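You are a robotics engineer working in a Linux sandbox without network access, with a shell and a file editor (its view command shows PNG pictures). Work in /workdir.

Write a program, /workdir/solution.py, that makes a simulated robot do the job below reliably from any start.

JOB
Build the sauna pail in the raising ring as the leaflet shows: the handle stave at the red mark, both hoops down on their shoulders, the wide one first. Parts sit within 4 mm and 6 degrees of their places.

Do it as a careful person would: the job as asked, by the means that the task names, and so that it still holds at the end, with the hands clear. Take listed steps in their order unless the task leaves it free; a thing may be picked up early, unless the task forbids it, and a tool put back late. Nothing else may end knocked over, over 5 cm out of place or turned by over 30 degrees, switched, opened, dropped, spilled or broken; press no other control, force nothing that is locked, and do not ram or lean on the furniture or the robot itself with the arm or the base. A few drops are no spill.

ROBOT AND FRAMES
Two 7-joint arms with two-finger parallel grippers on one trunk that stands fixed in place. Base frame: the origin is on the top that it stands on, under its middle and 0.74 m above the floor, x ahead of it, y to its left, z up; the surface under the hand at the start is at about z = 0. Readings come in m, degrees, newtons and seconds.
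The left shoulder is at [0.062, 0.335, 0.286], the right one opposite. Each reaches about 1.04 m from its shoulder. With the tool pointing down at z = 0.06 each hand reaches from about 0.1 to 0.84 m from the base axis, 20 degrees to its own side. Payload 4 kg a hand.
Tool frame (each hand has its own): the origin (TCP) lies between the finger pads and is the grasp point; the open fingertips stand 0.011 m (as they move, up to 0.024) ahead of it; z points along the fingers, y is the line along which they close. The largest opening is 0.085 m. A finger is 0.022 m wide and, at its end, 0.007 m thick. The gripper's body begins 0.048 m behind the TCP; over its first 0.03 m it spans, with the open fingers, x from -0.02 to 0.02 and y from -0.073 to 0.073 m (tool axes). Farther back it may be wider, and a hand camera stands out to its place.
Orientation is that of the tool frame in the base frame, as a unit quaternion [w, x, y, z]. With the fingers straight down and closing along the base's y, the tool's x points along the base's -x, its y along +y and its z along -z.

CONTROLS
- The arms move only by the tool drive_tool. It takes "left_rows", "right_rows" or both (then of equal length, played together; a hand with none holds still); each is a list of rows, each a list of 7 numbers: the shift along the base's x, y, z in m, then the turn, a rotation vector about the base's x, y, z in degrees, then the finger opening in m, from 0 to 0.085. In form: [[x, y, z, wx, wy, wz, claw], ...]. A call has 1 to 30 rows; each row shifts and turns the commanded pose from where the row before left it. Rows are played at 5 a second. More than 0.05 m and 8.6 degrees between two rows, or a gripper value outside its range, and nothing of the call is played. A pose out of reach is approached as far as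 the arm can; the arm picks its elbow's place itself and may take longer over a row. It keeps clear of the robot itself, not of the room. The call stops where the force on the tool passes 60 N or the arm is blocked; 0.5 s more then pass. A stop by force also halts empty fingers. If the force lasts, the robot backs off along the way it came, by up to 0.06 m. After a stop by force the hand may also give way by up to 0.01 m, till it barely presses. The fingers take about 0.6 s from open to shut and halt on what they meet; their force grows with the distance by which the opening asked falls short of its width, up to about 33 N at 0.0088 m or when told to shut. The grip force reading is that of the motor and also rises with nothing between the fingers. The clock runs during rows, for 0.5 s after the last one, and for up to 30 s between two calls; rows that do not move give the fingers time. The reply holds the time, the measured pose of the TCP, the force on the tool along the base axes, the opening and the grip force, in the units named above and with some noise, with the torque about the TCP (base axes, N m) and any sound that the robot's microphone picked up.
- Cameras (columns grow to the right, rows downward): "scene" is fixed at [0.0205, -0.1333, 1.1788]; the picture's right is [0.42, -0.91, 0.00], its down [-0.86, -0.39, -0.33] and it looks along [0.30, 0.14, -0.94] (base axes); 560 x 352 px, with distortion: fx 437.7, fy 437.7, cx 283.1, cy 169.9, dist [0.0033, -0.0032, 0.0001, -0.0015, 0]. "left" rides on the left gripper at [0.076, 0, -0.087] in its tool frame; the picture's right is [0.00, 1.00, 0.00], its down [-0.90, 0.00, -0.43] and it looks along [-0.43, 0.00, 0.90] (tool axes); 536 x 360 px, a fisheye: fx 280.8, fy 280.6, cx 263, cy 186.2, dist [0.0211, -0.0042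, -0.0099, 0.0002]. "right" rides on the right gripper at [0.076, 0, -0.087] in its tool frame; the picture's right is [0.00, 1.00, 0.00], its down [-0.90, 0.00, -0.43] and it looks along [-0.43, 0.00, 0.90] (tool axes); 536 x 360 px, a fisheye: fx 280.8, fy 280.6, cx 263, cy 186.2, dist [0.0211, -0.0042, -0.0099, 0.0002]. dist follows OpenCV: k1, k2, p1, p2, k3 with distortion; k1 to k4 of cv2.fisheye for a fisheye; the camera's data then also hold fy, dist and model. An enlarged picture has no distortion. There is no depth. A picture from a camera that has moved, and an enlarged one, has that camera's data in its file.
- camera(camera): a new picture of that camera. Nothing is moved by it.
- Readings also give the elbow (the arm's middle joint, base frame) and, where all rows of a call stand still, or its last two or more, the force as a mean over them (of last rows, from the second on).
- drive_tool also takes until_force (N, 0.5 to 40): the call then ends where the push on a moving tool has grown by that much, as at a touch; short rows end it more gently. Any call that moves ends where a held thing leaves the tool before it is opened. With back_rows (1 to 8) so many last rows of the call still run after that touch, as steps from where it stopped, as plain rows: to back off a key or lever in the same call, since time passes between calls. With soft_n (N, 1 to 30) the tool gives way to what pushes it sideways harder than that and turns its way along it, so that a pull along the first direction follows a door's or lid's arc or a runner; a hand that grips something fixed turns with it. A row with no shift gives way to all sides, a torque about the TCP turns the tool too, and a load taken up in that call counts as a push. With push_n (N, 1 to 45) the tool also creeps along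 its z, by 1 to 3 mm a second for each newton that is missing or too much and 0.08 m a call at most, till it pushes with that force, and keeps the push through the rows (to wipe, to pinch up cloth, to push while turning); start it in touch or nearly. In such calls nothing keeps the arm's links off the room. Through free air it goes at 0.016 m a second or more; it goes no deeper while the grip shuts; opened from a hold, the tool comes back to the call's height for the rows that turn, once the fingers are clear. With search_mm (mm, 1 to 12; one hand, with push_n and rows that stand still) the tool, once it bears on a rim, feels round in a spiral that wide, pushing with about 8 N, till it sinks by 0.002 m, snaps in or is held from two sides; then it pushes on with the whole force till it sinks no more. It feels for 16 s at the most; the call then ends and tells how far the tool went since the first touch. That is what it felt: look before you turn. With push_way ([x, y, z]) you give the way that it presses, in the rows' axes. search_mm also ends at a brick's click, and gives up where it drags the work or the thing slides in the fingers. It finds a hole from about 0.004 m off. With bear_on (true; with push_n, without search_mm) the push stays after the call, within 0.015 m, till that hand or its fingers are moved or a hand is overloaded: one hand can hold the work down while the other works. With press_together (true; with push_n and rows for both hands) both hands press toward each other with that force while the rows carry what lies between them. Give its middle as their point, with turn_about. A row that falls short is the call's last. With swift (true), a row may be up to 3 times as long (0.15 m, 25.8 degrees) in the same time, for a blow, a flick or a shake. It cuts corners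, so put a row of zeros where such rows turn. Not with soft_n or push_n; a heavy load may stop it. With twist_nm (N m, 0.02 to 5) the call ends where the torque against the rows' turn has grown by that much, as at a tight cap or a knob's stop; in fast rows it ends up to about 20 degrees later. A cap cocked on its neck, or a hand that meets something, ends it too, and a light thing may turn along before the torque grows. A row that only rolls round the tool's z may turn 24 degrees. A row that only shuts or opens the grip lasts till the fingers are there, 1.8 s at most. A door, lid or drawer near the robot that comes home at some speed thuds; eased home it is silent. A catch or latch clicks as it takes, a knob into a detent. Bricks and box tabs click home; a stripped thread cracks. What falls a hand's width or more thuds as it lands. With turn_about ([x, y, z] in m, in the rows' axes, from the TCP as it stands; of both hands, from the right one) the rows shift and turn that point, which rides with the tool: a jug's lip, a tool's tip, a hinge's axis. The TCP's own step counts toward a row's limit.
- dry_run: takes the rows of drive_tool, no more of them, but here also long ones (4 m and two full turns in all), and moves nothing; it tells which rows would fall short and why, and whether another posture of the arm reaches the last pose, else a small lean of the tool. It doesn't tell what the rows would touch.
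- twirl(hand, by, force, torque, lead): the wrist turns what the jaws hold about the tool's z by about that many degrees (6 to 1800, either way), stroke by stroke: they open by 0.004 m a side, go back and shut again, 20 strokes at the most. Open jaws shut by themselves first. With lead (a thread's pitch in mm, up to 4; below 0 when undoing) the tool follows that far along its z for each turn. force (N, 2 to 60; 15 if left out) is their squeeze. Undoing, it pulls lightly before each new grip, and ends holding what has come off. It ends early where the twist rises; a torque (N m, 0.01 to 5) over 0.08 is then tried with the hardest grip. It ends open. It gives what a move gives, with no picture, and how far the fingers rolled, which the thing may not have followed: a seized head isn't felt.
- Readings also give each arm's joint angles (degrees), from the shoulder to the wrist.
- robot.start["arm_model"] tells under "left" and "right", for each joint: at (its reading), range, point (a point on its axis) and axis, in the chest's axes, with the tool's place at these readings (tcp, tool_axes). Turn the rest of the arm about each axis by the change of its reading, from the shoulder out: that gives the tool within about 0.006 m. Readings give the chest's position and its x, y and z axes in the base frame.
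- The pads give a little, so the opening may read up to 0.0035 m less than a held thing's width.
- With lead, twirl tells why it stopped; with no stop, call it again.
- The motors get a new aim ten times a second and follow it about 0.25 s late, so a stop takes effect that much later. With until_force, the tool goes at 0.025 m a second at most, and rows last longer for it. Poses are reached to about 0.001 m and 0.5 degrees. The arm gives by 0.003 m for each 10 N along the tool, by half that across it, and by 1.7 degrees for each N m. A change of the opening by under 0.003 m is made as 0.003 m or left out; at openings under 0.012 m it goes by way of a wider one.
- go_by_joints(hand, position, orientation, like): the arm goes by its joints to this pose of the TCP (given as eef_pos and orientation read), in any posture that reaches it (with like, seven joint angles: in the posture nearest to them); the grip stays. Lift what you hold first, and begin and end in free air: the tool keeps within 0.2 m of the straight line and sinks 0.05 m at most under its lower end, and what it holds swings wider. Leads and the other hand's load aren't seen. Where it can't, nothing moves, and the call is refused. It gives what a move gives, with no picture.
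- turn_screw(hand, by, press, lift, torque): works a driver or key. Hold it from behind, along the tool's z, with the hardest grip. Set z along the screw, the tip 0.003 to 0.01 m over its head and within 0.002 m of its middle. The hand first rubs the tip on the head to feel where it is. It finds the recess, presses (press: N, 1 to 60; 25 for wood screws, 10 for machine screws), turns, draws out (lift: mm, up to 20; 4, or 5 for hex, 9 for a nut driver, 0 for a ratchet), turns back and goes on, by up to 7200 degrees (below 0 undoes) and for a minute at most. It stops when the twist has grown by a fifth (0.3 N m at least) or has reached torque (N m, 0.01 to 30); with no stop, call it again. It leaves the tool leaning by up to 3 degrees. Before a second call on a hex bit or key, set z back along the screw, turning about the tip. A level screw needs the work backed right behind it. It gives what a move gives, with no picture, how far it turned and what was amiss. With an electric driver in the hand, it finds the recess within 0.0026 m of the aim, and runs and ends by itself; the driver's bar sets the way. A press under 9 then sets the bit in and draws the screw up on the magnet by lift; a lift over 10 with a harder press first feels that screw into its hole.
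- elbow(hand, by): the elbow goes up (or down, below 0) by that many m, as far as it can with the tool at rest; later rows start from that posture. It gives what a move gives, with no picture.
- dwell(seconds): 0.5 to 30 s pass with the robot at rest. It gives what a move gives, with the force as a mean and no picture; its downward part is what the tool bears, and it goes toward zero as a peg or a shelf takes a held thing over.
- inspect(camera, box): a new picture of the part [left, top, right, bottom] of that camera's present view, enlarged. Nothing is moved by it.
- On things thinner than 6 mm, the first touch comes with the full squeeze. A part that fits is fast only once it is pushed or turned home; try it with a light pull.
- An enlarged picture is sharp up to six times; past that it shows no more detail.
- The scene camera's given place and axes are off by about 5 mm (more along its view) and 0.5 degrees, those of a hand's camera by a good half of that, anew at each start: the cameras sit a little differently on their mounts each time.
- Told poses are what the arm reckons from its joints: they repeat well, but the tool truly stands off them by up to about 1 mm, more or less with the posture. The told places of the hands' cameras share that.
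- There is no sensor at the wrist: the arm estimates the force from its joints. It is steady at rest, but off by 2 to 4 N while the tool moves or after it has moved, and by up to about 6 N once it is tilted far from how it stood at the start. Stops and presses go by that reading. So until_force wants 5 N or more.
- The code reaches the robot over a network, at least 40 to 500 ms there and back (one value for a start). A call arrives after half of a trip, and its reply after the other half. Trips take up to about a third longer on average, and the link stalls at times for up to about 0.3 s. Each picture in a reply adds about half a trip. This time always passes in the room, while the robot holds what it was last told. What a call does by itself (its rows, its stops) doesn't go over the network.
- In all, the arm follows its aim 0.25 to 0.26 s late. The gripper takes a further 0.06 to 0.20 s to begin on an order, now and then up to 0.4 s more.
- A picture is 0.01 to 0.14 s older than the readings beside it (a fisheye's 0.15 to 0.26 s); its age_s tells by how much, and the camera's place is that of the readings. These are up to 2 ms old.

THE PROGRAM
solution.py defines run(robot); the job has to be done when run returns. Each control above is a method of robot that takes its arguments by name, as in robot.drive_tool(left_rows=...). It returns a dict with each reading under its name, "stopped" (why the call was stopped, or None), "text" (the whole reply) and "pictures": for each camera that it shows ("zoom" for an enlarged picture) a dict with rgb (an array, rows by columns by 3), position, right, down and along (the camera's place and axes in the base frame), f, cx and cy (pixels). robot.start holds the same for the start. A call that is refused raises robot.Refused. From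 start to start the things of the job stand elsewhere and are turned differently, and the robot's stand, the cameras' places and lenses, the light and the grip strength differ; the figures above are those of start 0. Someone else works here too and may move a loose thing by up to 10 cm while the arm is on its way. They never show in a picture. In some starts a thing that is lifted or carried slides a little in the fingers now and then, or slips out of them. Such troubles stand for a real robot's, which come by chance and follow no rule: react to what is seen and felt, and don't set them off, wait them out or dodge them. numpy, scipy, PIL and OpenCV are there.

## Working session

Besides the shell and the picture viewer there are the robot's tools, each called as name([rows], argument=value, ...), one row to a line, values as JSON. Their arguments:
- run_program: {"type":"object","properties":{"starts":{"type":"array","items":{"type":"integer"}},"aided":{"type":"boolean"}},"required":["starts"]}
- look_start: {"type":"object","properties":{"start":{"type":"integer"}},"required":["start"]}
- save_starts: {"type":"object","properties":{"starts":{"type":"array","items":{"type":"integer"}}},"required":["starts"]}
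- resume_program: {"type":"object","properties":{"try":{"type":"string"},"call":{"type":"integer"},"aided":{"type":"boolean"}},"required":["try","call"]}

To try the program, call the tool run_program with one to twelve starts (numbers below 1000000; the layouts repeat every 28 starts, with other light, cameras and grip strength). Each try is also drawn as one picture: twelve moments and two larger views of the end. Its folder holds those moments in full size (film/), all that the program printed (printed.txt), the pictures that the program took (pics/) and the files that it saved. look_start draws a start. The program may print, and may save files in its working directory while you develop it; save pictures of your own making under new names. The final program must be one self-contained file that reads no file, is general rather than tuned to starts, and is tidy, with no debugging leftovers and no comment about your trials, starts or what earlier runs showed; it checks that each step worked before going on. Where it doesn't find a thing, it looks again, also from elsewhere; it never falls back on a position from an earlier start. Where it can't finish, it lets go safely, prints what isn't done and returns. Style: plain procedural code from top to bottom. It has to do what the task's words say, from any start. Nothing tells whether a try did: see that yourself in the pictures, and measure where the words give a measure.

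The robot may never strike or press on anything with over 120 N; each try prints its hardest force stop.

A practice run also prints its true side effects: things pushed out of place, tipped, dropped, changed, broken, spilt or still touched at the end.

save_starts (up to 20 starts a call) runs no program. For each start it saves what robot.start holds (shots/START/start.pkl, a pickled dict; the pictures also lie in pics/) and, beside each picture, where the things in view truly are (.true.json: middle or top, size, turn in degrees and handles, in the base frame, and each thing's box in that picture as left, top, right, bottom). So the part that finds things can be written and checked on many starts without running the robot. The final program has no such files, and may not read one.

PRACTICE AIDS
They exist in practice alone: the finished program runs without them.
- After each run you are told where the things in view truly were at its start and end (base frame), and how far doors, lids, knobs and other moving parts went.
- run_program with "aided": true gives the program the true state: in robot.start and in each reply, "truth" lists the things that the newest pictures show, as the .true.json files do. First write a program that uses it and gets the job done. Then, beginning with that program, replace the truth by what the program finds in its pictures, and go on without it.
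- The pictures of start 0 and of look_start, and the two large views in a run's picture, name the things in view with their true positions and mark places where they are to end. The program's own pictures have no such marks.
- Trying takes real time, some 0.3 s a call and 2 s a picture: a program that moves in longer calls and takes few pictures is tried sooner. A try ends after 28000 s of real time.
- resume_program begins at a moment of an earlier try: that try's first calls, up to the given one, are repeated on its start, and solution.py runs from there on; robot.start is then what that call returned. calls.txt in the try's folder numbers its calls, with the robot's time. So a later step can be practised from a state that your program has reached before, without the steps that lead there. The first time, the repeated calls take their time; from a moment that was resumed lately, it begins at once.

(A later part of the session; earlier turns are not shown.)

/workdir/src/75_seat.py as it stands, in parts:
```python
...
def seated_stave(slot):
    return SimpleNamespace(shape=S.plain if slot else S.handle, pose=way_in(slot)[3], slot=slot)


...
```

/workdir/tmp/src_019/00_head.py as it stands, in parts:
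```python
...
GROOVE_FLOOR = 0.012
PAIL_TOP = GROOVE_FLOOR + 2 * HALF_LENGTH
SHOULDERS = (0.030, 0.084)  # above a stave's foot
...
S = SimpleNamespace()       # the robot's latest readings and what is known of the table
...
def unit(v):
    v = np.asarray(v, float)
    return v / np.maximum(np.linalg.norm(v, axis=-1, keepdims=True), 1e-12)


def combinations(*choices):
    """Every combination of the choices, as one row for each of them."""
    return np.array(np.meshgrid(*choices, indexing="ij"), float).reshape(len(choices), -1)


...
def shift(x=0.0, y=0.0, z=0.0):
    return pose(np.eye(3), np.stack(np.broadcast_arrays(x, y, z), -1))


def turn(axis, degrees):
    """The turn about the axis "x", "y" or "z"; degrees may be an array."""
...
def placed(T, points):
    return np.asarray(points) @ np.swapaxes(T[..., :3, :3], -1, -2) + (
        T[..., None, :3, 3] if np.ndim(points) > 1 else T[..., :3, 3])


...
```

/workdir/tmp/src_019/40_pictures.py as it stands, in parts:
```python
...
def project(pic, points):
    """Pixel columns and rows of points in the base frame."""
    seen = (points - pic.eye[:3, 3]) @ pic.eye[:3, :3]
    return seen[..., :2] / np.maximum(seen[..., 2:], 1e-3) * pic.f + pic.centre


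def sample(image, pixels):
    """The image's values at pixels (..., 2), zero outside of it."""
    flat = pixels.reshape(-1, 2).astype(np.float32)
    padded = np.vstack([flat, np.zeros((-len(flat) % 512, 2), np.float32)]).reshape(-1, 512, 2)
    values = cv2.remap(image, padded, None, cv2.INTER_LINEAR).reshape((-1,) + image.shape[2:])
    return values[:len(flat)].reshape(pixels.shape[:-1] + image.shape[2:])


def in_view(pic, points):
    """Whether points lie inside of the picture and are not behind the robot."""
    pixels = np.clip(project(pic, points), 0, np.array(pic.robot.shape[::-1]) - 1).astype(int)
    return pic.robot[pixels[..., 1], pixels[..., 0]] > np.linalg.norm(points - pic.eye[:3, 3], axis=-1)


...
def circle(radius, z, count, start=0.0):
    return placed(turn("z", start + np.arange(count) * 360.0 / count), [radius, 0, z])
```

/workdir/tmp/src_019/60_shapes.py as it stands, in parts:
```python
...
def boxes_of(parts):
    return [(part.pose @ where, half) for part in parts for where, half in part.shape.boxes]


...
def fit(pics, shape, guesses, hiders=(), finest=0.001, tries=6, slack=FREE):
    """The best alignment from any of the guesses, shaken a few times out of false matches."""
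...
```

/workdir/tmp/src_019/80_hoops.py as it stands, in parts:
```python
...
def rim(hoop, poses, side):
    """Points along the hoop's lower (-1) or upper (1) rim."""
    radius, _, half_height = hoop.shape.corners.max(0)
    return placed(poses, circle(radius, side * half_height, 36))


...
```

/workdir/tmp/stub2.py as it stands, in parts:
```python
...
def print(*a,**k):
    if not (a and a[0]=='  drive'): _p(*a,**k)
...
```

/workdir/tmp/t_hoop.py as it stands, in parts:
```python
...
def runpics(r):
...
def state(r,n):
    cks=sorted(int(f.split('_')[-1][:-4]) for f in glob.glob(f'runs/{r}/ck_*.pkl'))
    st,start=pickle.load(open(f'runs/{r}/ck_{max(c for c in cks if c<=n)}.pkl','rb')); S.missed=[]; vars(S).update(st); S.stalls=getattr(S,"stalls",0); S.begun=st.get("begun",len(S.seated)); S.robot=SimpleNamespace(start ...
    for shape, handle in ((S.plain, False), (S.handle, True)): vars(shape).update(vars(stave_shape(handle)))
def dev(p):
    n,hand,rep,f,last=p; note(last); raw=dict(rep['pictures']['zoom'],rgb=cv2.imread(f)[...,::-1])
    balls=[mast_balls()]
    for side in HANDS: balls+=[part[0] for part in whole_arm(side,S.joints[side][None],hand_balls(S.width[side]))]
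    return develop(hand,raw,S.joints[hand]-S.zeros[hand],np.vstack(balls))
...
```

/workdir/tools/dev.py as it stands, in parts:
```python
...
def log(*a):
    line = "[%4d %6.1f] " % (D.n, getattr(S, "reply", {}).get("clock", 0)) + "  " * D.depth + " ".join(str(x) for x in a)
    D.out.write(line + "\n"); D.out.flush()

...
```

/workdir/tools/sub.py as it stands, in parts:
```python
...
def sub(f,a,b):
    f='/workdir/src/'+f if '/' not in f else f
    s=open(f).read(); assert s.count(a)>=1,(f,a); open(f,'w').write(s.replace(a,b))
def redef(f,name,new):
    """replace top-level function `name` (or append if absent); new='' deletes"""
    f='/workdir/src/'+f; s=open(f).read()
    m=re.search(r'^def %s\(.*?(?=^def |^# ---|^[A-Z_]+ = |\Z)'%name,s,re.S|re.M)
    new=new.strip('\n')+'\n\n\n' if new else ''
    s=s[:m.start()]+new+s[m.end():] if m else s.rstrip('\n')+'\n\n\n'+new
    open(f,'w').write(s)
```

```bash
cd /workdir && cat src/60_shapes.py && cat src/75_seat.py
```

```text
# ---------------------------------------------------------------- the parts' shapes
# A stave's frame has z along its inner face from foot to top, and x pointing out of the pail.
# A hoop's frame lies in its middle, with z along its axis.

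FREE = (0.01, 0.01, 0.01, 0.3, 0.3, 0.3)
LEVEL = (0.01, 0.01, 1e-5, 1e-5, 1e-5, 0.3)
SNUG = (0.001, 0.001, 0.001, 0.02, 0.02, 0.02)
CLOSE = (0.002, 0.002, 0.002, 0.05, 0.05, 0.05)
FLAT = (0.0003, 0.01, 0.01, 0.3, 0.003, 0.01)
PINCHED = (1e-5, 0.01, 0.01, 0.3, 1e-5, 1e-5)


def solid(pieces, boxes, mix):
    """A shape from the corners of its convex pieces: their planes, and points along its edges.

    Each edge point comes with its tangent and its two faces' normals. The boxes stand in for the
    shape in clearances, and mix is the blend of colour channels in which it outshines the table."""
    planes, edges = [], []
    for corners in pieces:
        hull = ConvexHull(corners)
        planes.append(np.unique(hull.equations.round(7), axis=0))
        for face, k in np.argwhere(hull.neighbors > np.arange(len(hull.neighbors))[:, None]):
            normals = hull.equations[[face, hull.neighbors[face, k]], :3]
            a, b = corners[np.delete(hull.simplices[face], k)]
            count = int(np.linalg.norm(b - a) / 0.003 + 0.3) * int(normals[0] @ normals[1] < 0.999)
            edges += [[a + (b - a) * (n + 0.5) / count, unit(b - a), *normals] for n in range(count)]
    edges = np.array(edges)
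    touched = sum((edges[:, 0] @ p[:, :3].T + p[:, 3]).max(1) < 0.0001 for p in planes)
    centres = []
    for T, half in boxes:
        steps = [np.linspace(-h, h, int(h / 0.007 + 1.5)) for h in np.maximum(half - 0.005, 0)]
        centres.append(placed(T, combinations(*steps).T))
    return SimpleNamespace(planes=planes, edges=edges[touched < 2], corners=np.vstack(pieces), boxes=boxes,
                           balls=np.insert(np.vstack(centres), 3, 0.006, axis=1), mix=np.array(mix))


def body_section(z, radius, inset=0.0):
    """Corners of a stave's cross-section, in millimetres from the pail's axis and its foot."""
    inner, half = 65.3 - 0.07 * z, np.pi / STAVES
    corners = [(inner, side * (inner * np.tan(half) - 0.1 - inset), z) for side in (1, -1)]
    return corners + [(radius * np.cos(a), radius * np.sin(a), z)
                      for a in np.linspace(-1, 1, 5) * (half - (0.1 + inset) / radius)]


def neck_section(z, half_width):
    inner = 57.2 - 0.04 * (z - 115)
    return [(inner + depth, side * half_width * flare, z)
            for depth, flare in ((0, 1), (7.6, 1.14)) for side in (1, -1)]


def stave_shape(handle):
    """A stave, with the plane midway between two pads that pinch its top, its crown (the edges
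    that it does not share with its neighbours in the pail) and its neck (those of a handle)."""
    pieces = [body_section(0, 74.4, 2.0) + body_section(3.5, 76.5) + body_section(30, 76.5),
              body_section(30, 74.4) + body_section(84, 71.7),
              body_section(84, 69.2) + body_section(112, 67.5) + body_section(115, 65.3, 0.8)]
    boxes = [(shift(0.001, 0, -0.0155), np.array([0.0065, 0.0208, 0.042])),
             (shift(-0.0005, 0, 0.042), np.array([0.005, 0.0178, 0.0155]))]
    if handle:
        pieces.append(neck_section(115, 14) + neck_section(172.5, 14.2) + neck_section(182.5, 11.5)
                      + neck_section(187.3, 6.3))
        boxes.append((shift(-0.0005, 0, 0.094), np.array([0.005, 0.0152, 0.0365])))
    shape = solid([placed(inverse(SEATED), np.array(piece) / 1000) for piece in pieces], boxes, [0.2, 0.3, 0.5])
    shape.midplane = shift(-0.0013) @ turn("y", 1.3) if handle else shift(-0.0007)
    own = (np.abs(shape.edges[:, 1, 2]) < 0.8) | (shape.edges[:, 0, 2] > 0.045)
    shape.crown, shape.neck = (SimpleNamespace(edges=shape.edges[some], planes=shape.planes, mix=shape.mix)
                               for some in (own, shape.edges[:, 0, 2] > 0.064))
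    return shape


def hoop_shape(radius, height):
    section = [(r, 0, z) for r in (radius - HOOP_WALL, radius) for z in (-height / 2, height / 2)]
    corners = placed(turn("z", np.linspace(0, 360, 33)), section)
    boxes = [(turn("z", angle) @ shift(radius - 0.001), np.array([0.0025, radius * 0.2, height / 2]))
             for angle in np.arange(0, 360, 22.5)]
    return solid(np.concatenate([corners[:-1], corners[1:]], 1), boxes, [0.9, 0, -0.9])


def rack_shape(slots):
    """A rack of two rails and the bars between its slots, with its frame on the table."""
    length = 0.023 * slots - 0.004
    spans = [((0.0225, 0.032), (-length, length)), ((-0.032, -0.0225), (-length, length))]
    spans += [((-0.0225, 0.0225), np.clip([y - 0.016, y + 0.016], -length, length))
              for y in 0.046 * (np.arange(slots + 1) - slots / 2)]
    return solid([np.array([(x, y, z) for x in xs for y in ys for z in (0, RACK_TOP)]) for xs, ys in spans],
                 [(shift(z=RACK_TOP / 2), np.array([0.032, length, RACK_TOP / 2]))], [0, 0, 0])


def boxes_of(parts):
    return [(part.pose @ where, half) for part in parts for where, half in part.shape.boxes]


# ---------------------------------------------------------------- fitting shapes to pictures

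def entry(shape, eye, points):
    """At what share of the way to each point the line of sight enters the shape (its own frame)."""
    first = np.full(len(points), np.inf)
    for planes in shape.planes:
        rate = planes[:, :3] @ (points - eye).T
        at = -(planes[:, :3] @ eye + planes[:, 3] + 0.00005)[:, None] / np.where(rate == 0, 1e-12, rate)
        enter, leave = np.where(rate < 0, at, 0).max(0), np.where(rate < 0, np.inf, at).min(0)
        first = np.where(enter < leave, np.minimum(first, enter), first)
    return first


def shown_edges(pic, shape, T, hiders):
    """The edges that show in a picture: rows of point, tangent and outward way; and which are outline."""
    eye, edges = placed(inverse(T), pic.eye[:3, 3]), shape.edges
    front = (edges[:, 2:] * unit(eye - edges[:, :1])).sum(-1)
    rim = front[:, 0] * front[:, 1] < 0
    sharp = (front.min(1) > 0.15) & ((edges[:, 2] * edges[:, 3]).sum(1) < 0.6)
    edges, rim = edges[rim | sharp], rim[rim | sharp]
    met, points = entry(shape, eye, edges[:, 0]), placed(T, edges[:, 0])
    shown = (met > 1) & in_view(pic, points) & ~behind(pic.eye[:3, 3], points, hiders)
    rows = np.stack([edges[:, 0], edges[:, 1], edges[:, 2] + edges[:, 3]], 1)
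    return rows[shown], (rim & np.isinf(met))[shown]


def align(pics, shape, guess, reaches, hiders=(), slack=FREE):
    """Draws a shape's pose to the edges within reach in the pictures; returns it with the share met.

    Slack tells how far it may have shifted along, and turned about, each of its own axes."""
    stiffness, moved = np.diag((0.001 / np.array(slack))**2), np.zeros(6)
    for reach in reaches:
        rates, errors, weights = [np.zeros((0, 6))], [[]], [[]]
        for pic in pics:
            edges, outline = shown_edges(pic, shape, guess, hiders)
            if len(edges):
                points, spin = placed(guess, edges[:, 0]), guess[:3, :3]
                found = find_edges(pic, points, edges[:, 1] @ spin.T, edges[:, 2] @ spin.T,
                                   np.outer(outline & (reach > 0.0025), shape.mix), reach)
                error = misfit(pic, points, found)
                slope = np.stack([misfit(pic, points + 1e-5 * way, found) - error for way in spin.T], 1) / 1e-5
                rates.append(np.c_[slope, np.cross(edges[:, 0], slope)])
                errors.append(error)
                weights.append(np.clip(found[2] / 0.1, 0, 1) * np.where(outline | (reach < 0.0025), 1, 0.2))
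        rates, errors, weights = np.vstack(rates), np.concatenate(errors), np.concatenate(weights)
        step = np.zeros(6)
        for _ in range(4):
            trust = rates.T * weights / (1 + ((errors + rates @ step) / (0.4 * reach))**2)
            step = -np.linalg.solve(trust @ rates + stiffness, trust @ errors + stiffness @ moved)
        guess, moved = guess @ nudge(step), moved + step
    return guess, np.sum(weights * np.exp(-((errors + rates @ step) / (0.5 * reach))**2)) / (len(errors) + 20)


def fit(pics, shape, guesses, hiders=(), finest=0.001, tries=6, slack=FREE):
    """The best alignment from any of the guesses, shaken a few times out of false matches."""
    reaches = [r for r in (0.006, 0.004, 0.003, 0.002, 0.0015) if r > finest] + [finest]

    def merit(result):
        sunk = max(0, -0.003 - placed(result[0], shape.corners)[:, 2].min())
        return result[1] - 30 * sunk

    fits = [align(pics, shape, guess, reaches, hiders, slack) for guess in guesses]
    fits.append(align(pics, shape, guesses[0], reaches[3:], hiders, slack))
    for k in range(tries):
        fits.sort(key=merit, reverse=True)
        if fits[0][1] < 0.2:
            break
        rank = (0, 1, 0, 2)[k % 4] % len(fits)
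        jolt = nudge(S.random.normal(0, np.minimum(slack, [0.0025, 0.0007, 0.002, 0.01, 0.03, 0.07])))
        fits[rank] = max(fits[rank], align(pics, shape, fits[rank][0] @ jolt, reaches[2:], hiders, slack), key=merit)
    return max(fits, key=merit)


def support(pics, shape, T, hiders=()):
    """The share of a shape's edges that the clearest of the pictures shows at this pose."""
    return max(align([pic], shape, T, (0.002, 0.0015), hiders, SNUG)[1] for pic in pics)


# ---------------------------------------------------------------- standing the staves in the ring

def next_slot():
    """The first empty place, counted anticlockwise from the red mark; None if the ring is full."""
    return min(set(range(STAVES)) - {stave.slot for stave in S.seated}, default=None)


def way_in(slot, outward=0.0):
    """A stave's poses over and outside of its place, beside its neighbours, between them, and home."""
    wide_berth = 0.03 if slot in (1, STAVES - 1) else 0.015
    steps = shift([wide_berth, 0.014, outward, outward], 0, GROOVE_FLOOR + np.array([0.14, 0.033, 0.03, 0]))
    return S.ring @ turn("z", slot * SECTOR) @ steps @ SEATED


def seated_stave(slot):
    return SimpleNamespace(shape=S.plain if slot else S.handle, pose=way_in(slot)[3], slot=slot)


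def plan_seat(hand, hold, start=None):
    """The postures in which this hand, with this hold, stands a stave in the next place, or None."""
    tools = way_in(next_slot()) @ hold
    along = np.array([tools[0] + share * (tools[1] - tools[0]) for share in (0, 0.3, 0.6)] + list(tools[1:]))
    gap = min(box_gap(moved_balls(along, hand_balls(0.011)), clutter()).min(),
              tool_gaps(tools[3:], np.array([PINCH_OPENING]), clutter())[0])
    if gap < 0.0:
        return None
    return choose(hand, tools[None], [200 * max(0, 0.004 - gap)], hand_balls(PINCH_OPENING), clutter(),
                  parked_arm(OTHER[hand]), 0.1, start)


def seating_holds(hand, shape):
    """The top holds with which this hand can stand a stave in the next place, and their costs."""
    holds, costs = top_holds(shape)
    plans = [plan_seat(hand, hold, S.parked[hand]) for hold in holds]
    costs = costs + [plan[2] if plan else np.inf for plan in plans]
    return holds[np.isfinite(costs)], costs[np.isfinite(costs)]


def plan_stave(stave, hands, least_gap):
    """How to take a stave: by its top if it stands and can go straight in, else across it."""
    plans = []
    if stave.pose[2, 2] > 0.8:
        for hand in hands:
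            holds, costs = seating_holds(hand, stave.shape)
            plans.append(plan_take(stave, hand, holds, np.full(len(holds), PINCH_OPENING), costs, least_gap))
    direct = any(plans)
    if not direct:
        for hand in hands:
            pinches = seating_holds(OTHER[hand], stave.shape)[0]
            holds, openings, costs = side_holds(stave, pinches)
            plans.append(plan_take(stave, hand, holds, openings, costs + 8 * (len(pinches) == 0), least_gap))
    plan = min(filter(None, plans), key=lambda plan: plan.cost, default=None)
    if plan:
        plan.direct = direct
    return plan


def plan_handover(giver, taker):
    """The taker's hold and both arms' postures for passing the stave over free table, or None."""
    stave = S.held[giver]
    given = inverse(stave.grip)
    holds, costs = seating_holds(taker, stave.shape)
    giving = moved_balls(given, hand_balls(S.width[giver] + 0.016))
    gaps = np.min([ball_gap(moved_balls(holds @ shift(z=-back), hand_balls(0.036)), giving) for back in (0, 0.03)], 0)
    costs = costs + 100 * np.maximum(0, 0.012 - gaps)
    for k in [k for k in np.argsort(costs) if gaps[k] > 0.003][:4]:
        spots = S.random.uniform([0.25, -0.35, 0.2], [0.48, 0.35, 0.3], (20000, 3))
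        places = pose(Rotation.random(len(spots), S.random).as_matrix(), spots)
        gives, takes = places @ given, places @ holds[k]
        aside = np.abs(spots[:, 1] - S.ring[1, 3])
        keep = ((gives[:, 2, 2] < -0.3) & (takes[:, 2, 2] < -0.3) & (aside > 0.17) & (aside < 0.4)
                & ((takes - gives)[:, 1, 2] * SIDE[giver] > 0.5))
        gives, takes = gives[keep][:300], takes[keep][:300]
        total = 3 * gives[:, 2, 3]
        for hand, tools in ((giver, gives), (taker, takes)):
            index, joints, strain = postures(hand, tools)
            least = np.full(len(tools), np.inf)
            np.minimum.at(least, index, strain + effort(S.joints[hand], joints))
            total = total + least
        for n in np.argsort(total)[:20]:
            give = choose(giver, (gives[n] @ shift(z=[-0.07, 0]))[None], [0], carried_balls(giver), obstacles(),
                          standing_arm(taker))
            if give:
                other = np.concatenate(whole_arm(giver, give[1][1:], hand_balls(S.width[giver])), 1)[0]
                receive = choose(taker, (takes[n] @ shift(z=[-0.08, 0]))[None], [0], hand_balls(0.036), obstacles(),
                                 other[other[:, 3] > 0.021])
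                if receive:
                    return holds[k], give[1][1], receive[1][0]
    return None


def hand_over(giver):
    """Passes the stave to the other hand, which takes it by its top; returns whether it could."""
    taker, stave = OTHER[giver], S.held[giver]
    for _ in range(3):
        park(taker)
        plan = plan_handover(giver, taker) if len(seating_holds(taker, stave.shape)[0]) else None
        if plan is None:
            return False
        hold, giving, taking = plan
        travel(giver, giving)
        set_fingers(taker, 0.036)
        grips = stave.grip @ TURNED_OVER
        pics = watch(giver, grips)[:-1] if S.width[giver] < 0.025 else []
        travel(taker, taking)
        pics += [snap(hand, held_points(giver).mean(0), 0.1) for hand in HANDS]
        distance, angle = check_grip(giver, pics, grips)
        if distance < 0.01 and angle < 10:
            break
    else:
        return False
    goal = S.tool[giver] @ stave.grip @ hold
    feel_to(taker, goal @ shift(z=-0.04))
    feel_to(taker, goal, 10)
    set_fingers(taker, 0.0)
    if not 0.004 < S.width[taker] < 0.016:
        let_go(taker, 0.036, 0.08)
        raise Setback(f"the {taker} hand did not get hold of the stave's top")
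    stave.grip, S.held[taker] = inverse(S.tool[taker]) @ S.tool[giver] @ stave.grip, stave
    let_go(giver, S.width[giver] + 0.02, 0.07)
    return True


def watch(hand, grips, slack=FREE):
    """Pictures of the held part: face on from the other hand, till one is clear, and from its own."""
    if S.width[hand] < EMPTY:
        raise Setback(f"a part has slipped out of the {hand} hand")
    points = held_points(hand)
    target, directions = points.mean(0), upward([[40], [52], [64]], np.arange(0.0, 360.0, 20.0))
    eyes, body = target + 0.3 * directions, moved_balls(S.tool[hand], hand_balls(S.width[hand]))
    sight = np.insert(np.linspace(target + 0.04 * directions, eyes, 12, axis=1), 3, 0.0, axis=2)
    costs = 3 * (1 - np.abs(directions @ S.tool[hand][:3, 1])) + 100 * np.maximum(0, 0.015 - ball_gap(sight, body))
    costs += [1.5 * behind(eye, 3 * points - 2 * eye, not_staves()).mean() for eye in eyes]
    pics = []
    for _ in range(3):
        pic = look(OTHER[hand], target, directions, 0.3, 0.13, costs)
        if pic is None:
            break
        pics.append(pic)
        if find_grip(hand, [pic], grips, slack)[1] > 0.45:
            break
        costs += near_to(directions, pic.eye[:3, 3] - target)
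    return pics + [snap(hand, target, 0.1)]


def present(hand):
    """Brings the pinched stave over the next place and measures there how it is held."""
    stave = S.held[hand]
    plan = plan_seat(hand, inverse(stave.grip))
    for _ in range(2):
        if plan:
            park(OTHER[hand])
            travel(hand, plan[1][0])
            grips = pinched_grips(stave)
            _, angle = check_grip(hand, watch(hand, grips, PINCHED), grips, PINCHED)
            plan = plan_seat(hand, inverse(stave.grip))
            if plan and angle < 20:
                return
    raise Setback("the stave cannot go in as it is held")


def seat(hand):
    """Stands the held stave in the next place of the ring and checks that it stands there."""
    stave, slot = S.held[hand], next_slot()
    S.begun = max(S.begun, slot + 1)
    for outward in (-0.0004, -0.002, 0.0012, -0.0034):
        present(hand)
        way = way_in(slot, outward)
        tools = way @ inverse(stave.grip)
        for goal in (tools[1], tools[2], shift(z=-0.002) @ tools[3]):
            if drive(hand, goal, 0.004, until_force=10):
                break
        if S.width[hand] < EMPTY:
            raise Setback("the stave slipped out on its way down")
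        if (S.tool[hand] @ stave.grip)[2, 3] < way[3, 2, 3] + 0.004:
            break
        for goal in tools[2::-1]:
            if goal[2, 3] > S.tool[hand][2, 3] - 0.004:
                feel_to(hand, goal, 25)
    else:
        raise Setback("the stave does not go down into the groove")
    let_go(hand, PINCH_OPENING)
    drive(hand, shift(z=0.05) @ S.tool[hand])
    S.seated.append(seated_stave(slot))
    if not stands(S.seated[-1], [snap(side, way[3, :3, 3], 0.12) for side in HANDS]):
        S.stock_taken = False


def round_about(stave):
    """Boxes of what may hide a stave in the groove."""
    others = [other for other in S.seated if other is not stave]
    return boxes_of(others) + [(S.ring, np.array([0.09, 0.09, RING_TOP]))]


def crown_share(stave, T, pics):
    return align(pics, stave.shape.crown, T, (0.003, 0.002, 0.0015), round_about(stave), CLOSE)[1]


def stands(stave, pics):
    """Whether the pictures show the stave upright in its place."""
    if crown_share(stave, stave.pose, pics) > 0.39:
        return True
    T, _ = fit(pics, stave.shape, [stave.pose], round_about(stave), tries=2)
    off = np.linalg.norm(difference(stave.pose, T) * [1, 1, 0.4, 0.03, 0.03, 0.02])
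    return off < 0.0045 and crown_share(stave, T, pics) > 0.39


def find_askew(stave, pics):
    """Seeks a stave that leans in its place in the groove; returns whether it is there."""
    sideways, outward = combinations(np.arange(-30, 31, 5), [-6, 0, 6, 12])
    corner = shift(0, -0.02 * np.sign(sideways), -HALF_LENGTH)
    guesses = stave.pose @ corner @ turn("x", sideways) @ turn("y", outward) @ inverse(corner)
    stave.pose, stave.share = fit(pics, stave.shape, guesses, round_about(stave))
    return min(stave.share, crown_share(stave, stave.pose, pics)) > 0.34


def pail_views(tilt, side=90):
    """Pictures of the pail from about this far round to the left and to the right."""
    pics, swerves = [], np.array([0, 20, -20, 40, -40, 60, -60])
    for hand in HANDS:
        park(OTHER[hand])
        directions = upward([[tilt], [tilt - 8]], side * SIDE[hand] + swerves)
        costs = np.abs(swerves) / 30 + [[0], [0.5]]
        pics.append(look(hand, placed(S.ring, [0, 0, 0.09]), directions, 0.33, 0.13, costs))
    if not all(pics):
        raise Setback("the cameras get no view of the pail")
    return pics


def check_pail():
    """Notes in which of the places begun a stave stands upright; returns the staves that lean."""
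    begun = doubtful = S.seated = [seated_stave(slot) for slot in range(S.begun)]
    pics = []
    for tilt, side in ((35, 115), (20, 90), (45, 70)):
        if doubtful:
            pics += pail_views(tilt, side)
            doubtful = [stave for stave in doubtful if not stands(stave, pics[-2:])]
    leaning = [stave for stave in doubtful if find_askew(stave, pics)]
    S.seated = [stave for stave in begun if all(stave is not one for one in doubtful)]
    return leaning


def in_pail(stave):
    return np.linalg.norm(stave.pose[:2, 3] - S.ring[:2, 3]) < 0.045


def in_the_way(slot):
    """The loose staves that lie in the pail or where the next stave has to come down."""
    way = way_in(slot)
    balls = moved_balls(np.linspace(way[1:], way[0], 6).reshape(-1, 4, 4), S.plain.balls)
    return [stave for stave in S.loose if in_pail(stave) or box_gap(balls, boxes_of([stave])).min() < 0.004]


def next_stave():
    """Picks the stave to take next, with a plan: what is in the way first, then from the ring out.

    If none of them can be taken, a neighbour has to make room, or the pail's wall has to be opened.
    While the handle does not show, staves that touch each other are moved apart."""
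    wanted = [stave for stave in S.loose if (stave.shape is S.handle) == (next_slot() == 0)]
    wanted = in_the_way(next_slot()) or sorted(wanted, key=lambda stave: (
        min(apart(stave.pose, S.ring)[0], 0.2) - 0.03 * (stave.pose[2, 2] > 0.9)))
    wanted = wanted or [stave for stave in S.random.permutation(S.loose) if len(neighbours(stave, 0.005)) > 1]
    if not wanted:
        raise Setback("no stave for the next place is to be seen")
    near = neighbours(wanted[0], 0.08)
    if S.seated and any(map(in_pail, wanted)):
        near = [stave for stave in near if apart(stave.pose, S.ring)[0] < 0.12] + S.seated[::-1]
    for staves, least_gap in ((wanted, 0.003), (wanted, 0.001), (near, 0.001)):
        for stave in staves:
            plan = None if covered(stave) else plan_stave(stave, HANDS, least_gap)
            if plan:
                return stave, plan
    return min(near, key=covered), None


def add_stave():
    """Stands one more stave in the ring, or else moves one to where it is better taken."""
    stave, plan = next_stave()
    hand, shape = plan.hand if plan else HANDS[int(stave.pose[1, 3] < 0)], stave.shape
    S.seated = [other for other in S.seated if other is not stave]
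    pics = study(hand, stave)
    if stave.shape is not shape or (covered(stave) and S.stalls < PATIENCE / 2):
        S.stock_taken = S.stalls < 3
        return
    plan = plan_stave(stave, [hand], 0.0005) or plan_stave(stave, [OTHER[hand]], 0.0005)
    if plan is None:
        plan = plan_drag(stave, [hand, OTHER[hand]])
        if plan is None:
            raise Setback("a stave can be neither taken nor slid out")
        drag(plan)
        S.stock_taken = False
        return
    hand = plan.hand
    take(stave, plan, pics)
    fits = (stave.shape is S.handle) == (next_slot() == 0) and not in_the_way(next_slot())
    if fits and plan.direct:
        seat(hand)
    elif fits and hand_over(hand):
        seat(OTHER[hand])
    else:
        put_down(hand)
        S.stock_taken = False
```

```bash
cd /workdir && cat tools/sub.py tools/f.sh tools/ev.sh tools/mk.sh tools/offline.py; . tools/f.sh; f 019_start78 395 480 200
```

```text
import re
def sub(f,a,b):
    f='/workdir/src/'+f if '/' not in f else f
    s=open(f).read(); assert s.count(a)>=1,(f,a); open(f,'w').write(s.replace(a,b))
def redef(f,name,new):
    """replace top-level function `name` (or append if absent); new='' deletes"""
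    f='/workdir/src/'+f; s=open(f).read()
    m=re.search(r'^def %s\(.*?(?=^def |^# ---|^[A-Z_]+ = |\Z)'%name,s,re.S|re.M)
    new=new.strip('\n')+'\n\n\n' if new else ''
    s=s[:m.start()]+new+s[m.end():] if m else s.rstrip('\n')+'\n\n\n'+new
    open(f,'w').write(s)
f () 
{ 
    awk -v a=$2 -v b=$3 '/^\[/{n=substr($0,2,4)+0} n>=a&&n<=b' runs/$1/log.txt | grep -v "snap ->" | cut -c1-${4:-165}
}
#!/bin/bash
# ev.sh run from to : high level events
awk -v a=${2:-0} -v b=${3:-99999} '/^\[/{n=substr($0,2,4)+0} n>=a&&n<=b' /workdir/runs/$1/log.txt | grep -E "^\[" | grep -E "take <|SETBACK|put_down|drag|plan_handover|left the tool|SOUND|\] seat |press_hoop|study ->" | grep -v "SETBACK.*left the tool" | sed -E 's/\[pic,pic\]//; s/stopped.*left the tool.*/LEFT TOOL/; s/ +/ /g' | cut -c1-${4:-130}
#!/bin/bash
# mk.sh [dev [resume-checkpoint]] : builds solution.py
cd /workdir
python3 - "$@" <<'PY'
import glob,sys
src="\n\n\n".join(open(f).read().strip("\n") for f in sorted(glob.glob('src/*.py')))+"\n"
if len(sys.argv)>1:
    dev=open('tools/dev.py').read()
    line=[l for l in dev.split("\n") if l.startswith('exec(open("/workdir/tools/traces.py")')][0]
    dev=dev.replace(line,open('tools/traces.py').read())
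    if len(sys.argv)>2: dev=dev.replace("RESUME = None","RESUME = %r"%("/workdir/"+sys.argv[2]))
    src+=dev
open('solution.py','w').write(src); compile(src,'s','exec'); print(len(src.split("\n")),"lines")
PY
import pickle,glob,sys,os
os.chdir('/workdir')
for f in sorted(glob.glob('src/*.py')): exec(compile(open(f).read(),f,'exec'))
np.set_printoptions(precision=4,suppress=True,linewidth=170)
def load(st):
    D=pickle.load(open(f'data/{st}.pkl','rb'))
    S.robot=SimpleNamespace(start=D['start']); S.mount_error={h:np.eye(4) for h in HANDS}; S.random=np.random.default_rng(0)
    S.zeros={h:np.zeros(7) for h in HANDS}; S.tool={};S.joints={};S.width={};S.force={}
    S.arms={h:arm_model(h) for h in HANDS}; note(D['start'])
    c=f'data/{st}.cal'; dv=lambda l:develop(l['hand'],l['raw'],l['joints'][l['hand']],l['balls'])
    if os.path.exists(c): S.ring,S.mount_error,S.zeros=pickle.load(open(c,'rb'))
    else:
        pics=[dv(l) for l in D['log'] if l['tag'] in('ring','survey')]; t0=time.time()
        S.ring=spot_ring(pics[0]); print('cal',st,round(calibrate(pics)*1000,2),S.ring[:2,3],heading(S.ring).round(2),round(time.time()-t0,1)); pickle.dump((S.ring,S.mount_error,S.zeros),open(c,'wb'))
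    P={}
    for l in D['log']: P.setdefault(l['tag'],[]).append(dv(l))
    return P,D['truth']
def show(pic,mask=True):
    im=np.clip(pic.rgb*170,0,255).astype(np.uint8)
    if mask: im[pic.robot<9]=(im[pic.robot<9]*[0.6,0.6,1]+[0,0,0]).astype(np.uint8)
    return np.ascontiguousarray(im)
def grid(ims,cols,out='tmp/a.png',scale=1):
    h=max(i.shape[0] for i in ims);w=max(i.shape[1] for i in ims)
    ims=[np.pad(i if i.ndim==3 else np.dstack([i]*3),((0,h-i.shape[0]),(0,w-i.shape[1]),(0,0))) for i in ims]
    while len(ims)%cols: ims.append(ims[0]*0)
    M=np.vstack([np.hstack(ims[i:i+cols]) for i in range(0,len(ims),cols)])
    if scale!=1: M=cv2.resize(M,None,fx=scale,fy=scale,interpolation=cv2.INTER_AREA)
    cv2.imwrite(out,M[...,::-1])
STARTS=[0,1,2,4,5,7,9,10,12,13]
def overlay(pic,items,scale=1,hiders=()):
    im=show(pic,False)
    if scale!=1: im=cv2.resize(im,None,fx=scale,fy=scale,interpolation=cv2.INTER_CUBIC)
    for shape,T in items:
        e,o=shown_edges(pic,shape,T,hiders)
        for uv,oo in zip((project(pic,placed(T,e[:,0]))+0.5)*scale-0.5,o):
            cv2.circle(im,tuple(np.round(uv).astype(int)),1 if scale>1 else 0,(0,0,255) if oo else (255,0,0),-1)
    return im
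def crop(im,pic,point,half,scale=1):
    c=(project(pic,np.asarray(point))*scale).astype(int); im=np.pad(im,((half,half),(half,half),(0,0)))
    c=np.clip(c,0,im.shape[0]-2*half)
    return im[c[1]:c[1]+2*half,c[0]:c[0]+2*half]
def log(*a): pass
[ 395 1255.3]   drive r [-12.6   8.7  -1.6] [ 0.5  0.  -0.1] claw 0.0 {'until_force': 10} F [-0.8, 0.3, -0.4] w 0.0096 
[ 396 1256.8]   drive r [  0.   -0.5 -32. ] [-0.2  0.2 -0.1] claw 0.0 {'until_force': 10} F [-1.1, -0.8, 6.6] w 0.0096 
[ 397 1259.3]   drive r [0. 0. 0.] [0. 0. 0.] claw 0.026  F [0.0, 0.1, -0.3] w 0.0264 
[ 398 1261.1]   drive r [-6.2 -4.8 39.2] [0. 0. 0.] claw 0.026 {'until_force': 20} F [-0.4, 1.0, 0.2] w 0.0264 
[ 399 1263.6]   drive r [ 0.  0. 50.] [0. 0. 0.] claw 0.026  F [-0.3, 1.2, -0.9] w 0.0264 
[ 401 1264.9]   stands -> True  (0.0s)
[ 401 1264.9] CHECKPOINT seated 11 hoops 0
[ 401 1264.9] check_pail
[ 411 1295.0]   stands -> True  (0.0s)
[ 411 1295.0]   stands -> True  (0.0s)
[ 411 1295.0]   stands -> True  (0.0s)
[ 411 1295.0]   stands -> True  (0.0s)
[ 411 1295.0]   stands -> True  (0.0s)
[ 411 1295.0]   stands -> True  (0.0s)
[ 411 1295.0]   stands -> True  (0.0s)
[ 411 1295.0]   stands -> True  (0.0s)
[ 411 1295.0]   stands -> True  (0.0s)
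[ 411 1295.0]   stands -> True  (0.0s)
[ 411 1295.0]   stands -> True  (0.0s)
[ 411 1295.0] take_hoop <part [0.486 0.344 0.012] z1.00>
[ 416 1310.6]   take <part [0.486 0.343 0.01 ] z1.00> <plan left open 0.026 cost -0.6 > [pic,pic]
[ 418 1313.8]     drive l [0. 0. 0.] [0. 0. 0.] claw 0.026  F [-0.5, -0.6, 2.1] w 0.0264 
[ 420 1315.3]     drive l [  -0.2   -0.2 -110.1] [ 0.   0.  -0.2] claw 0.026 {'until_force': 15} F [-1.0, -1.2, 0.8] w 0.0264 
[ 421 1321.4]     drive l [  0.7   0.2 -33.9] [ 0.1 -0.1  0.4] claw 0.026 {'until_force': 15} F [0.6, -1.0, 0.8] w 0.0264 
[ 422 1323.5]     drive l [0. 0. 0.] [0. 0. 0.] claw 0.0  F [0.6, -0.9, 0.6] w 0.0028 
[ 423 1325.0]     drive l [  0.    0.  147.5] [0. 0. 0.] claw 0.0 {'until_force': 25} F [0.4, -0.3, -3.0] w 0.0028 
[ 424 1331.8]     drive l [ 0.   0.  34.4] [0. 0. 0.] claw 0.0 {'until_force': 25} F [-0.5, -1.5, -3.6] w 0.0028 
[ 428 1340.8]   check_grip left [pic,pic] array
[ 428 1340.8]   check_grip -> 1.1 mm 5.6 deg  (4.9s)
[ 428 1340.8] slip_over left
[ 435 1366.0]   check_grip left [pic,pic] array
[ 435 1366.0]   check_grip -> 0.3 mm 1.0 deg  (0.1s)
[ 436 1366.0]   drive l [ 0.2 -0.2  0.2] [ 0.1 -0.2 -0. ] claw 0.0 {'until_force': 7} F [0.3, 1.3, -3.2] w 0.0028 
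[ 437 1368.5]   drive l [   0.2   -0.2 -104.8] [ 0.1 -0.2 -0. ] claw 0.0 {'until_force': 7} F [-0.3, -1.7, -2.3] w 0.0028 
[ 438 1373.4]   drive l [-12.5  -0.3 -19.7] [-0.1  0.2 -0. ] claw 0.0 {'until_force': 7} F [-1.1, 0.5, -1.9] w 0.0028 
[ 439 1375.2]   drive l [ -0.9  -0.2 -19.9] [-0.  -0.1 -0. ] claw 0.0 {'until_force': 7} F [-1.4, -1.8, -1.5] w 0.0028 
[ 440 1376.7]   drive l [-1.   3.4 -3.3] [-0.  -0.1 -0. ] claw 0.0 {'until_force': 7} F [0.9, -0.3, -2.2] w 0.0028 
[ 441 1377.8]   drive l [ 0.1  1.8 -9.3] [-2.9 -0.7  0.3] claw 0.0 {'until_force': 7} F [0.9, -1.0, -1.2] w 0.0028 
[ 442 1379.1]   drive l [0. 0. 0.] [0. 0. 0.] claw 0.016  F [1.0, -1.0, 0.0] w 0.016 
[ 443 1380.4]   drive l [ 0.1 -1.7 40. ] [0. 0. 0.] claw 0.016 {'until_force': 20} F [0.1, -1.4, -1.5] w 0.016 
[ 443 1382.9] find_on_pail <part [0.486 0.343 0.01 ] z1.00> 0.0420
[ 449 1419.9] find_on_pail -> None [] (0.3s)
[ 449 1419.9] free_hands
[ 450 1419.9]   drive l [0. 0. 0.] [0. 0. 0.] claw 0.026  F [-0.2, -1.2, -1.5] w 0.026 
[ 450 1422.2] survey
[ 464 1482.5] survey -> 
      <part [ 0.413 -0.302  0.008] z1.00> 0.00 
      <part [ 0.285  0.281 -0.   ] z1.00> 0.30 
      <part [ 0.286 -0.3   -0.   ] z1.00> 0.37  (16.2s)
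[ 464 1482.5] CHECKPOINT seated 11 hoops 0
[ 464 1482.5] find_on_pail ns 0.0420
[ 470 1547.8] find_on_pail -> None [] (0.3s)
[ 470 1547.8] free_hands
[ 470 1547.8] survey
```

```bash
cd /workdir && cat > tmp/e1.py <<'EOF'
exec(open('tools/sub.py').read())
redef('80_hoops.py','find_on_pail','''
def find_on_pail(hoop, shoulder):
    """How the hoop hangs on the pail, where it shows as a copper-red band on the pale staves; or None."""
    radius, _, half_height = hoop.shape.corners.max(0)
    lift, tilt, side = combinations(np.arange(-0.0045, 0.09, 0.0015), [0, 1, 2, 3, 4, 5.5, 7, 10, 13, 16, 20],
                                    np.arange(0, 360, 20))
    poses = S.ring @ turn("z", side) @ shift(z=shoulder + half_height + lift) @ turn("y", tilt)
    heights = rim(hoop, poses, -1)[..., 2]
    poses = poses[(heights.min(1) > shoulder - 0.008) & (heights.max(1) < PAIL_TOP + 0.006)]
    pics, scores = pail_views(55), 0.0
    for pic in pics:
        red = np.log((pic.rgb[..., 0] + 0.02) / (pic.rgb[..., 1] + 0.02))
        red = np.clip((red - np.median(red)) / 0.3, 0, 1)
        points = placed(poses, circle(radius, 0, 36))
        front = (unit(points - poses[:, None, :3, 3]) * unit(pic.eye[:3, 3] - points)).sum(-1) > 0.25
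        shown = front & in_view(pic, points)
        for z, weight in ((-half_height - 0.002, -1), (0.002 - half_height, 1),
                          (half_height - 0.001, 1), (half_height + 0.004, -1)):
            colours = sample(red, project(pic, placed(poses, circle(radius, z, 36))))
            scores = scores + weight * (colours * shown).sum(1) / (4 * shown.sum(1) + 4)
    rough = poses[scores.argmax()]
    hiders = boxes_of(S.seated) + [(S.ring, np.array([0.045, 0.045, PAIL_TOP]))]
    fine, share = fit(pics, hoop.shape, [rough], hiders)
    S.debug = (scores.max(), rough, fine, share)
    if share > 0.5 and scores.max() > 0.2:
        return fine
    return rough if scores.max() > 0.4 else None
''')
EOF
python3 tmp/e1.py
cat > tmp/t_fop.py <<'EOF'
exec(open('tmp/t_hoop.py').read())
import re
def desc(T): return '%5.1f %5.1f %6.1f tilt %4.1f'%(*(1000*(T[:3,3]-S.ring[:3,3])),np.degrees(np.arccos(min(1,T[2,2]))))
for r in sys.argv[1:]:
    L=open(f'runs/{r}/log.txt').read().split('\n'); P=runpics(r); sh=None
    for l in L:
        m=re.match(r'\[ *(\d+) +[\d.]+\] +find_on_pail (.*)',l)
        if not m: continue
        if not m[2].startswith('->'): sh=float(m[2].split()[-1]); continue
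        n=int(m[1]); state(r,n); S.seated=[seated_stave(k) for k in range(11)]
        pics=[dev(p) for p in [q for q in P if q[0]<=n][-2:]]
        pail_views=lambda t:pics
        k=int(sh>0.06); t0=time.time()
        T=find_on_pail(S.hoops[k],GROOVE_FLOOR+SHOULDERS[k]); sc,ro,fi,share=S.debug
        print(r,n,k,'sc %.2f'%sc,desc(ro),'| sh %.2f'%share,desc(fi),'|','None' if T is None else 'fine' if T is fi else 'rough','%.1fs'%(time.time()-t0),flush=True)
EOF
export OMP_NUM_THREADS=1
(python3 tmp/t_fop.py 019_start78 $(ls runs | grep ^019 | grep -v start78) > tmp/o1.txt 2>&1 &) ; python3 tmp/t_fop.py $(ls runs | grep ^018) > tmp/o2.txt 2>&1; sleep 45; cat tmp/o1.txt tmp/o2.txt
```

```text
019_start78 449 0 sc 0.62   0.0   0.0   53.0 tilt  5.5 | sh 0.78  -0.3   2.1   52.4 tilt  3.6 | fine 0.5s
019_start78 470 0 sc 0.62   0.0   0.0   53.0 tilt  5.5 | sh 0.81  -0.5   2.2   52.2 tilt  3.4 | fine 0.5s
019_start78 490 0 sc 0.62   0.0   0.0   53.0 tilt  5.5 | sh 0.79  -0.5   2.3   52.4 tilt  3.4 | fine 0.5s
019_start78 510 0 sc 0.64   0.0   0.0   53.0 tilt  5.5 | sh 0.80  -0.5   2.2   52.4 tilt  3.4 | fine 0.5s
019_start78 530 0 sc 0.60   0.0   0.0   53.0 tilt  5.5 | sh 0.80  -0.4   2.2   52.3 tilt  3.5 | fine 0.5s
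019_start78 550 0 sc 0.59   0.0   0.0   53.0 tilt  5.5 | sh 0.80  -0.2   2.3   52.4 tilt  3.6 | fine 0.5s
019_start78 570 0 sc 0.66   0.0   0.0   53.0 tilt  5.5 | sh 0.75  -0.6   2.1   52.6 tilt  3.4 | fine 0.5s
019_start78 590 0 sc 0.64   0.0   0.0   53.0 tilt  5.5 | sh 0.77  -0.6   2.2   52.4 tilt  3.4 | fine 0.5s
019_start78 612 0 sc 0.61   0.0   0.0   53.0 tilt  5.5 | sh 0.81  -0.4   2.2   52.3 tilt  3.5 | fine 0.5s
019_start78 638 0 sc 0.64   0.0   0.0   53.0 tilt  5.5 | sh 0.78  -0.5   2.1   52.2 tilt  3.4 | fine 0.5s
019_start78 650 0 sc 0.64   0.0   0.0   53.0 tilt  5.5 | sh 0.79  -0.3   2.1   52.6 tilt  3.6 | fine 0.5s
019_start78 662 0 sc 0.61   0.0   0.0   53.0 tilt  5.5 | sh 0.77  -0.5   2.2   52.4 tilt  3.5 | fine 0.5s
019_start78 683 0 sc 0.67   0.0   0.0   53.0 tilt  5.5 | sh 0.78  -0.6   2.0   52.3 tilt  3.3 | fine 0.5s
019_start78 695 0 sc 0.65   0.0   0.0   53.0 tilt  5.5 | sh 0.76  -0.7   2.1   52.3 tilt  3.4 | fine 0.5s
019_start78 716 0 sc 0.67   0.0   0.0   53.0 tilt  5.5 | sh 0.77  -0.5   1.9   52.5 tilt  3.5 | fine 0.5s
019_start78 728 0 sc 0.63   0.0   0.0   53.0 tilt  5.5 | sh 0.80  -0.4   2.2   52.4 tilt  3.5 | fine 0.5s
019_start78 740 0 sc 0.64   0.0   0.0   53.0 tilt  5.5 | sh 0.79  -0.5   2.2   52.2 tilt  3.4 | fine 0.5s
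019_start78 761 0 sc 0.64   0.0   0.0   53.0 tilt  5.5 | sh 0.77  -0.5   2.0   52.4 tilt  3.5 | fine 0.5s
019_start78 781 0 sc 0.65   0.0   0.0   53.0 tilt  5.5 | sh 0.78  -0.6   2.2   52.5 tilt  3.4 | fine 0.5s
019_start78 793 0 sc 0.62   0.0   0.0   53.0 tilt  5.5 | sh 0.80  -0.6   2.3   52.4 tilt  3.5 | fine 0.5s
019_start78 814 0 sc 0.66   0.0   0.0   53.0 tilt  5.5 | sh 0.78  -0.6   2.1   52.4 tilt  3.4 | fine 0.5s
019_start78 834 0 sc 0.65   0.0   0.0   53.0 tilt  5.5 | sh 0.80  -0.5   2.1   52.5 tilt  3.5 | fine 0.5s
019_start51 515 0 sc 0.67   0.0   0.0   53.0 tilt  1.0 | sh 0.70   0.5  -1.1   52.5 tilt  0.2 | fine 0.5s
019_start51 548 1 sc 0.85   0.0   0.0  103.0 tilt  0.0 | sh 0.59  -0.0   0.2  102.4 tilt  0.3 | fine 0.3s
019_start53 516 0 sc 0.72   0.0   0.0   53.0 tilt  1.0 | sh 0.65  -0.2   0.3   52.4 tilt  0.3 | fine 0.5s
019_start53 548 1 sc 0.83   0.0   0.0  103.0 tilt  1.0 | sh 0.66   0.4  -0.1  102.4 tilt  0.4 | fine 0.3s
019_start70 489 0 sc 0.71   0.0   0.0   53.0 tilt  1.0 | sh 0.59  -0.1   0.3   52.5 tilt  0.2 | fine 0.5s
019_start70 525 1 sc 0.84   0.0   0.0  103.0 tilt  1.0 | sh 0.69  -0.1   0.6  102.5 tilt  0.3 | fine 0.3s
019_start71 546 0 sc 0.58   0.0   0.0   53.0 tilt  1.0 | sh 0.56   0.8   0.7   53.5 tilt  1.0 | fine 0.5s
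019_start71 581 1 sc 0.03   0.0   0.0  137.5 tilt  1.0 | sh 0.15   2.0   4.5  132.6 tilt  2.8 | None 0.2s
019_start71 614 1 sc 0.84   0.0   0.0  103.0 tilt  1.0 | sh 0.59  -0.0   0.2  102.7 tilt  0.0 | fine 0.3s
019_start72 469 0 sc 0.67   0.0   0.0   51.5 tilt  1.0 | sh 0.64   0.4  -0.0   51.8 tilt  0.3 | fine 0.5s
019_start72 506 1 sc 0.82   0.0   0.0  103.0 tilt  1.0 | sh 0.69  -0.7  -1.4  102.3 tilt  0.2 | fine 0.3s
019_start73 585 0 sc 0.64   0.0   0.0   53.0 tilt  2.0 | sh 0.71  -0.6  -1.3   53.1 tilt  0.2 | fine 0.5s
019_start73 626 1 sc 0.72   0.0   0.0  103.0 tilt  1.0 | sh 0.72  -1.5  -1.9  102.4 tilt  0.3 | fine 0.3s
019_start74 515 0 sc 0.72   0.0   0.0   53.0 tilt  1.0 | sh 0.73  -0.2  -2.1   53.6 tilt  0.5 | fine 0.5s
019_start74 600 1 sc 0.03   0.0   0.0  116.5 tilt 16.0 | sh 0.17   1.0   0.8  111.6 tilt 20.0 | None 0.1s
019_start74 643 1 sc 0.83   0.0   0.0  103.0 tilt  0.0 | sh 0.63   0.1   1.1  102.7 tilt  0.1 | fine 0.3s
019_start75 523 0 sc 0.75   0.0   0.0   53.0 tilt  1.0 | sh 0.67  -0.3  -0.0   51.8 tilt  0.1 | fine 0.5s
019_start75 561 1 sc 0.86   0.0   0.0  103.0 tilt  0.0 | sh 0.64  -0.3  -1.2  102.1 tilt  0.7 | fine 0.3s
019_start76 569 0 sc 0.67   0.0   0.0   53.0 tilt  1.0 | sh 0.71   0.5  -0.5   52.3 tilt  0.4 | fine 0.5s
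019_start76 609 1 sc 0.79   0.0   0.0  103.0 tilt  0.0 | sh 0.67  -0.4   0.9  102.2 tilt  0.5 | fine 0.3s
019_start77 467 0 sc 0.76   0.0   0.0   53.0 tilt  0.0 | sh 0.71  -0.1  -0.4   52.1 tilt  0.2 | fine 0.5s
019_start77 511 1 sc 0.84   0.0   0.0  103.0 tilt  1.0 | sh 0.69  -0.5  -1.3  102.4 tilt  0.4 | fine 0.3s
019_start81 589 0 sc 0.72   0.0   0.0   53.0 tilt  1.0 | sh 0.69   0.0   0.0   51.9 tilt  0.1 | fine 0.5s
019_start81 624 1 sc 0.03   0.0   0.0  136.0 tilt  3.0 | sh 0.16   2.3   7.7  133.4 tilt  3.4 | None 0.2s
019_start81 659 1 sc 0.85   0.0   0.0  103.0 tilt  0.0 | sh 0.66   0.0  -0.5  102.5 tilt  0.2 | fine 0.3s
018_start152 581 0 sc 0.73   0.0   0.0   53.0 tilt  1.0 | sh 0.56  -0.1   1.3   53.5 tilt  2.1 | fine 0.6s
018_start152 620 1 sc 0.80   0.0   0.0  103.0 tilt  1.0 | sh 0.67   0.8  -2.3  102.5 tilt  0.4 | fine 0.4s
018_start153 903 0 sc 0.72   0.0   0.0   51.5 tilt  2.0 | sh 0.73  -0.9  -0.7   51.5 tilt  0.2 | fine 0.5s
018_start153 947 1 sc 0.79   0.0   0.0  101.5 tilt  2.0 | sh 0.59  -0.4  -0.1  101.8 tilt  1.0 | fine 0.3s
018_start42 498 0 sc 0.75   0.0   0.0   53.0 tilt  0.0 | sh 0.72  -0.4   0.1   52.3 tilt  0.2 | fine 0.5s
018_start42 536 1 sc 0.81   0.0   0.0  103.0 tilt  1.0 | sh 0.61  -0.2   0.2  103.1 tilt  0.4 | fine 0.3s
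018_start43 498 0 sc 0.68   0.0   0.0   53.0 tilt  2.0 | sh 0.65  -0.3   0.7   52.3 tilt  0.4 | fine 0.5s
018_start43 538 1 sc 0.86   0.0   0.0  103.0 tilt  1.0 | sh 0.67  -0.3  -1.3  102.7 tilt  0.8 | fine 0.3s
018_start44 462 0 sc 0.69   0.0   0.0   53.0 tilt  0.0 | sh 0.61   0.2   0.2   52.1 tilt  0.3 | fine 0.5s
018_start44 501 1 sc 0.82   0.0   0.0  103.0 tilt  0.0 | sh 0.58  -0.0   1.2  102.3 tilt  0.9 | fine 0.3s
018_start45 563 0 sc 0.73   0.0   0.0   53.0 tilt  1.0 | sh 0.63  -0.1  -0.1   52.6 tilt  0.5 | fine 0.5s
018_start45 605 1 sc 0.83   0.0   0.0  103.0 tilt  1.0 | sh 0.68   0.5  -0.6  103.0 tilt  0.4 | fine 0.3s
018_start46 495 0 sc 0.72   0.0   0.0   53.0 tilt  1.0 | sh 0.70  -0.5   0.1   52.4 tilt  0.4 | fine 0.5s
018_start46 532 1 sc 0.78   0.0   0.0  103.0 tilt  1.0 | sh 0.69  -0.0  -0.6  102.7 tilt  0.3 | fine 0.3s
018_start47 506 0 sc 0.02   0.0   0.0  138.5 tilt  4.0 | sh 0.12   0.6  -2.0  135.7 tilt  4.7 | None 0.3s
018_start47 551 0 sc 0.73   0.0   0.0   53.0 tilt  1.0 | sh 0.69  -0.2   1.8   54.0 tilt  0.6 | fine 0.5s
018_start47 589 1 sc 0.83   0.0   0.0  103.0 tilt  0.0 | sh 0.66   0.1   0.2  102.1 tilt  0.5 | fine 0.3s
018_start48 546 0 sc 0.64   0.0   0.0   53.0 tilt  2.0 | sh 0.66   1.0  -1.2   52.7 tilt  0.5 | fine 0.5s
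018_start48 585 1 sc 0.81   0.0   0.0  103.0 tilt  1.0 | sh 0.61   0.2  -1.9  102.2 tilt  0.6 | fine 0.3s
018_start49 448 0 sc 0.70   0.0   0.0   53.0 tilt  2.0 | sh 0.67  -0.9  -1.5   52.8 tilt  0.4 | fine 0.5s
018_start49 490 1 sc 0.83   0.0   0.0  103.0 tilt  1.0 | sh 0.60  -0.0   0.5  102.7 tilt  0.5 | fine 0.4s
018_start50 582 0 sc 0.74   0.0   0.0   53.0 tilt  0.0 | sh 0.77   0.1   0.2   51.9 tilt  0.2 | fine 0.5s
018_start50 620 1 sc 0.82   0.0   0.0  101.5 tilt  0.0 | sh 0.65   0.3  -0.6  101.7 tilt  0.1 | fine 0.3s
018_start52 509 0 sc 0.70   0.0   0.0   53.0 tilt  1.0 | sh 0.74  -0.6   0.2   51.9 tilt  0.2 | fine 0.5s
018_start52 545 1 sc 0.78   0.0   0.0  103.0 tilt  1.0 | sh 0.68  -0.5  -0.3  102.4 tilt  0.3 | fine 0.3s
```

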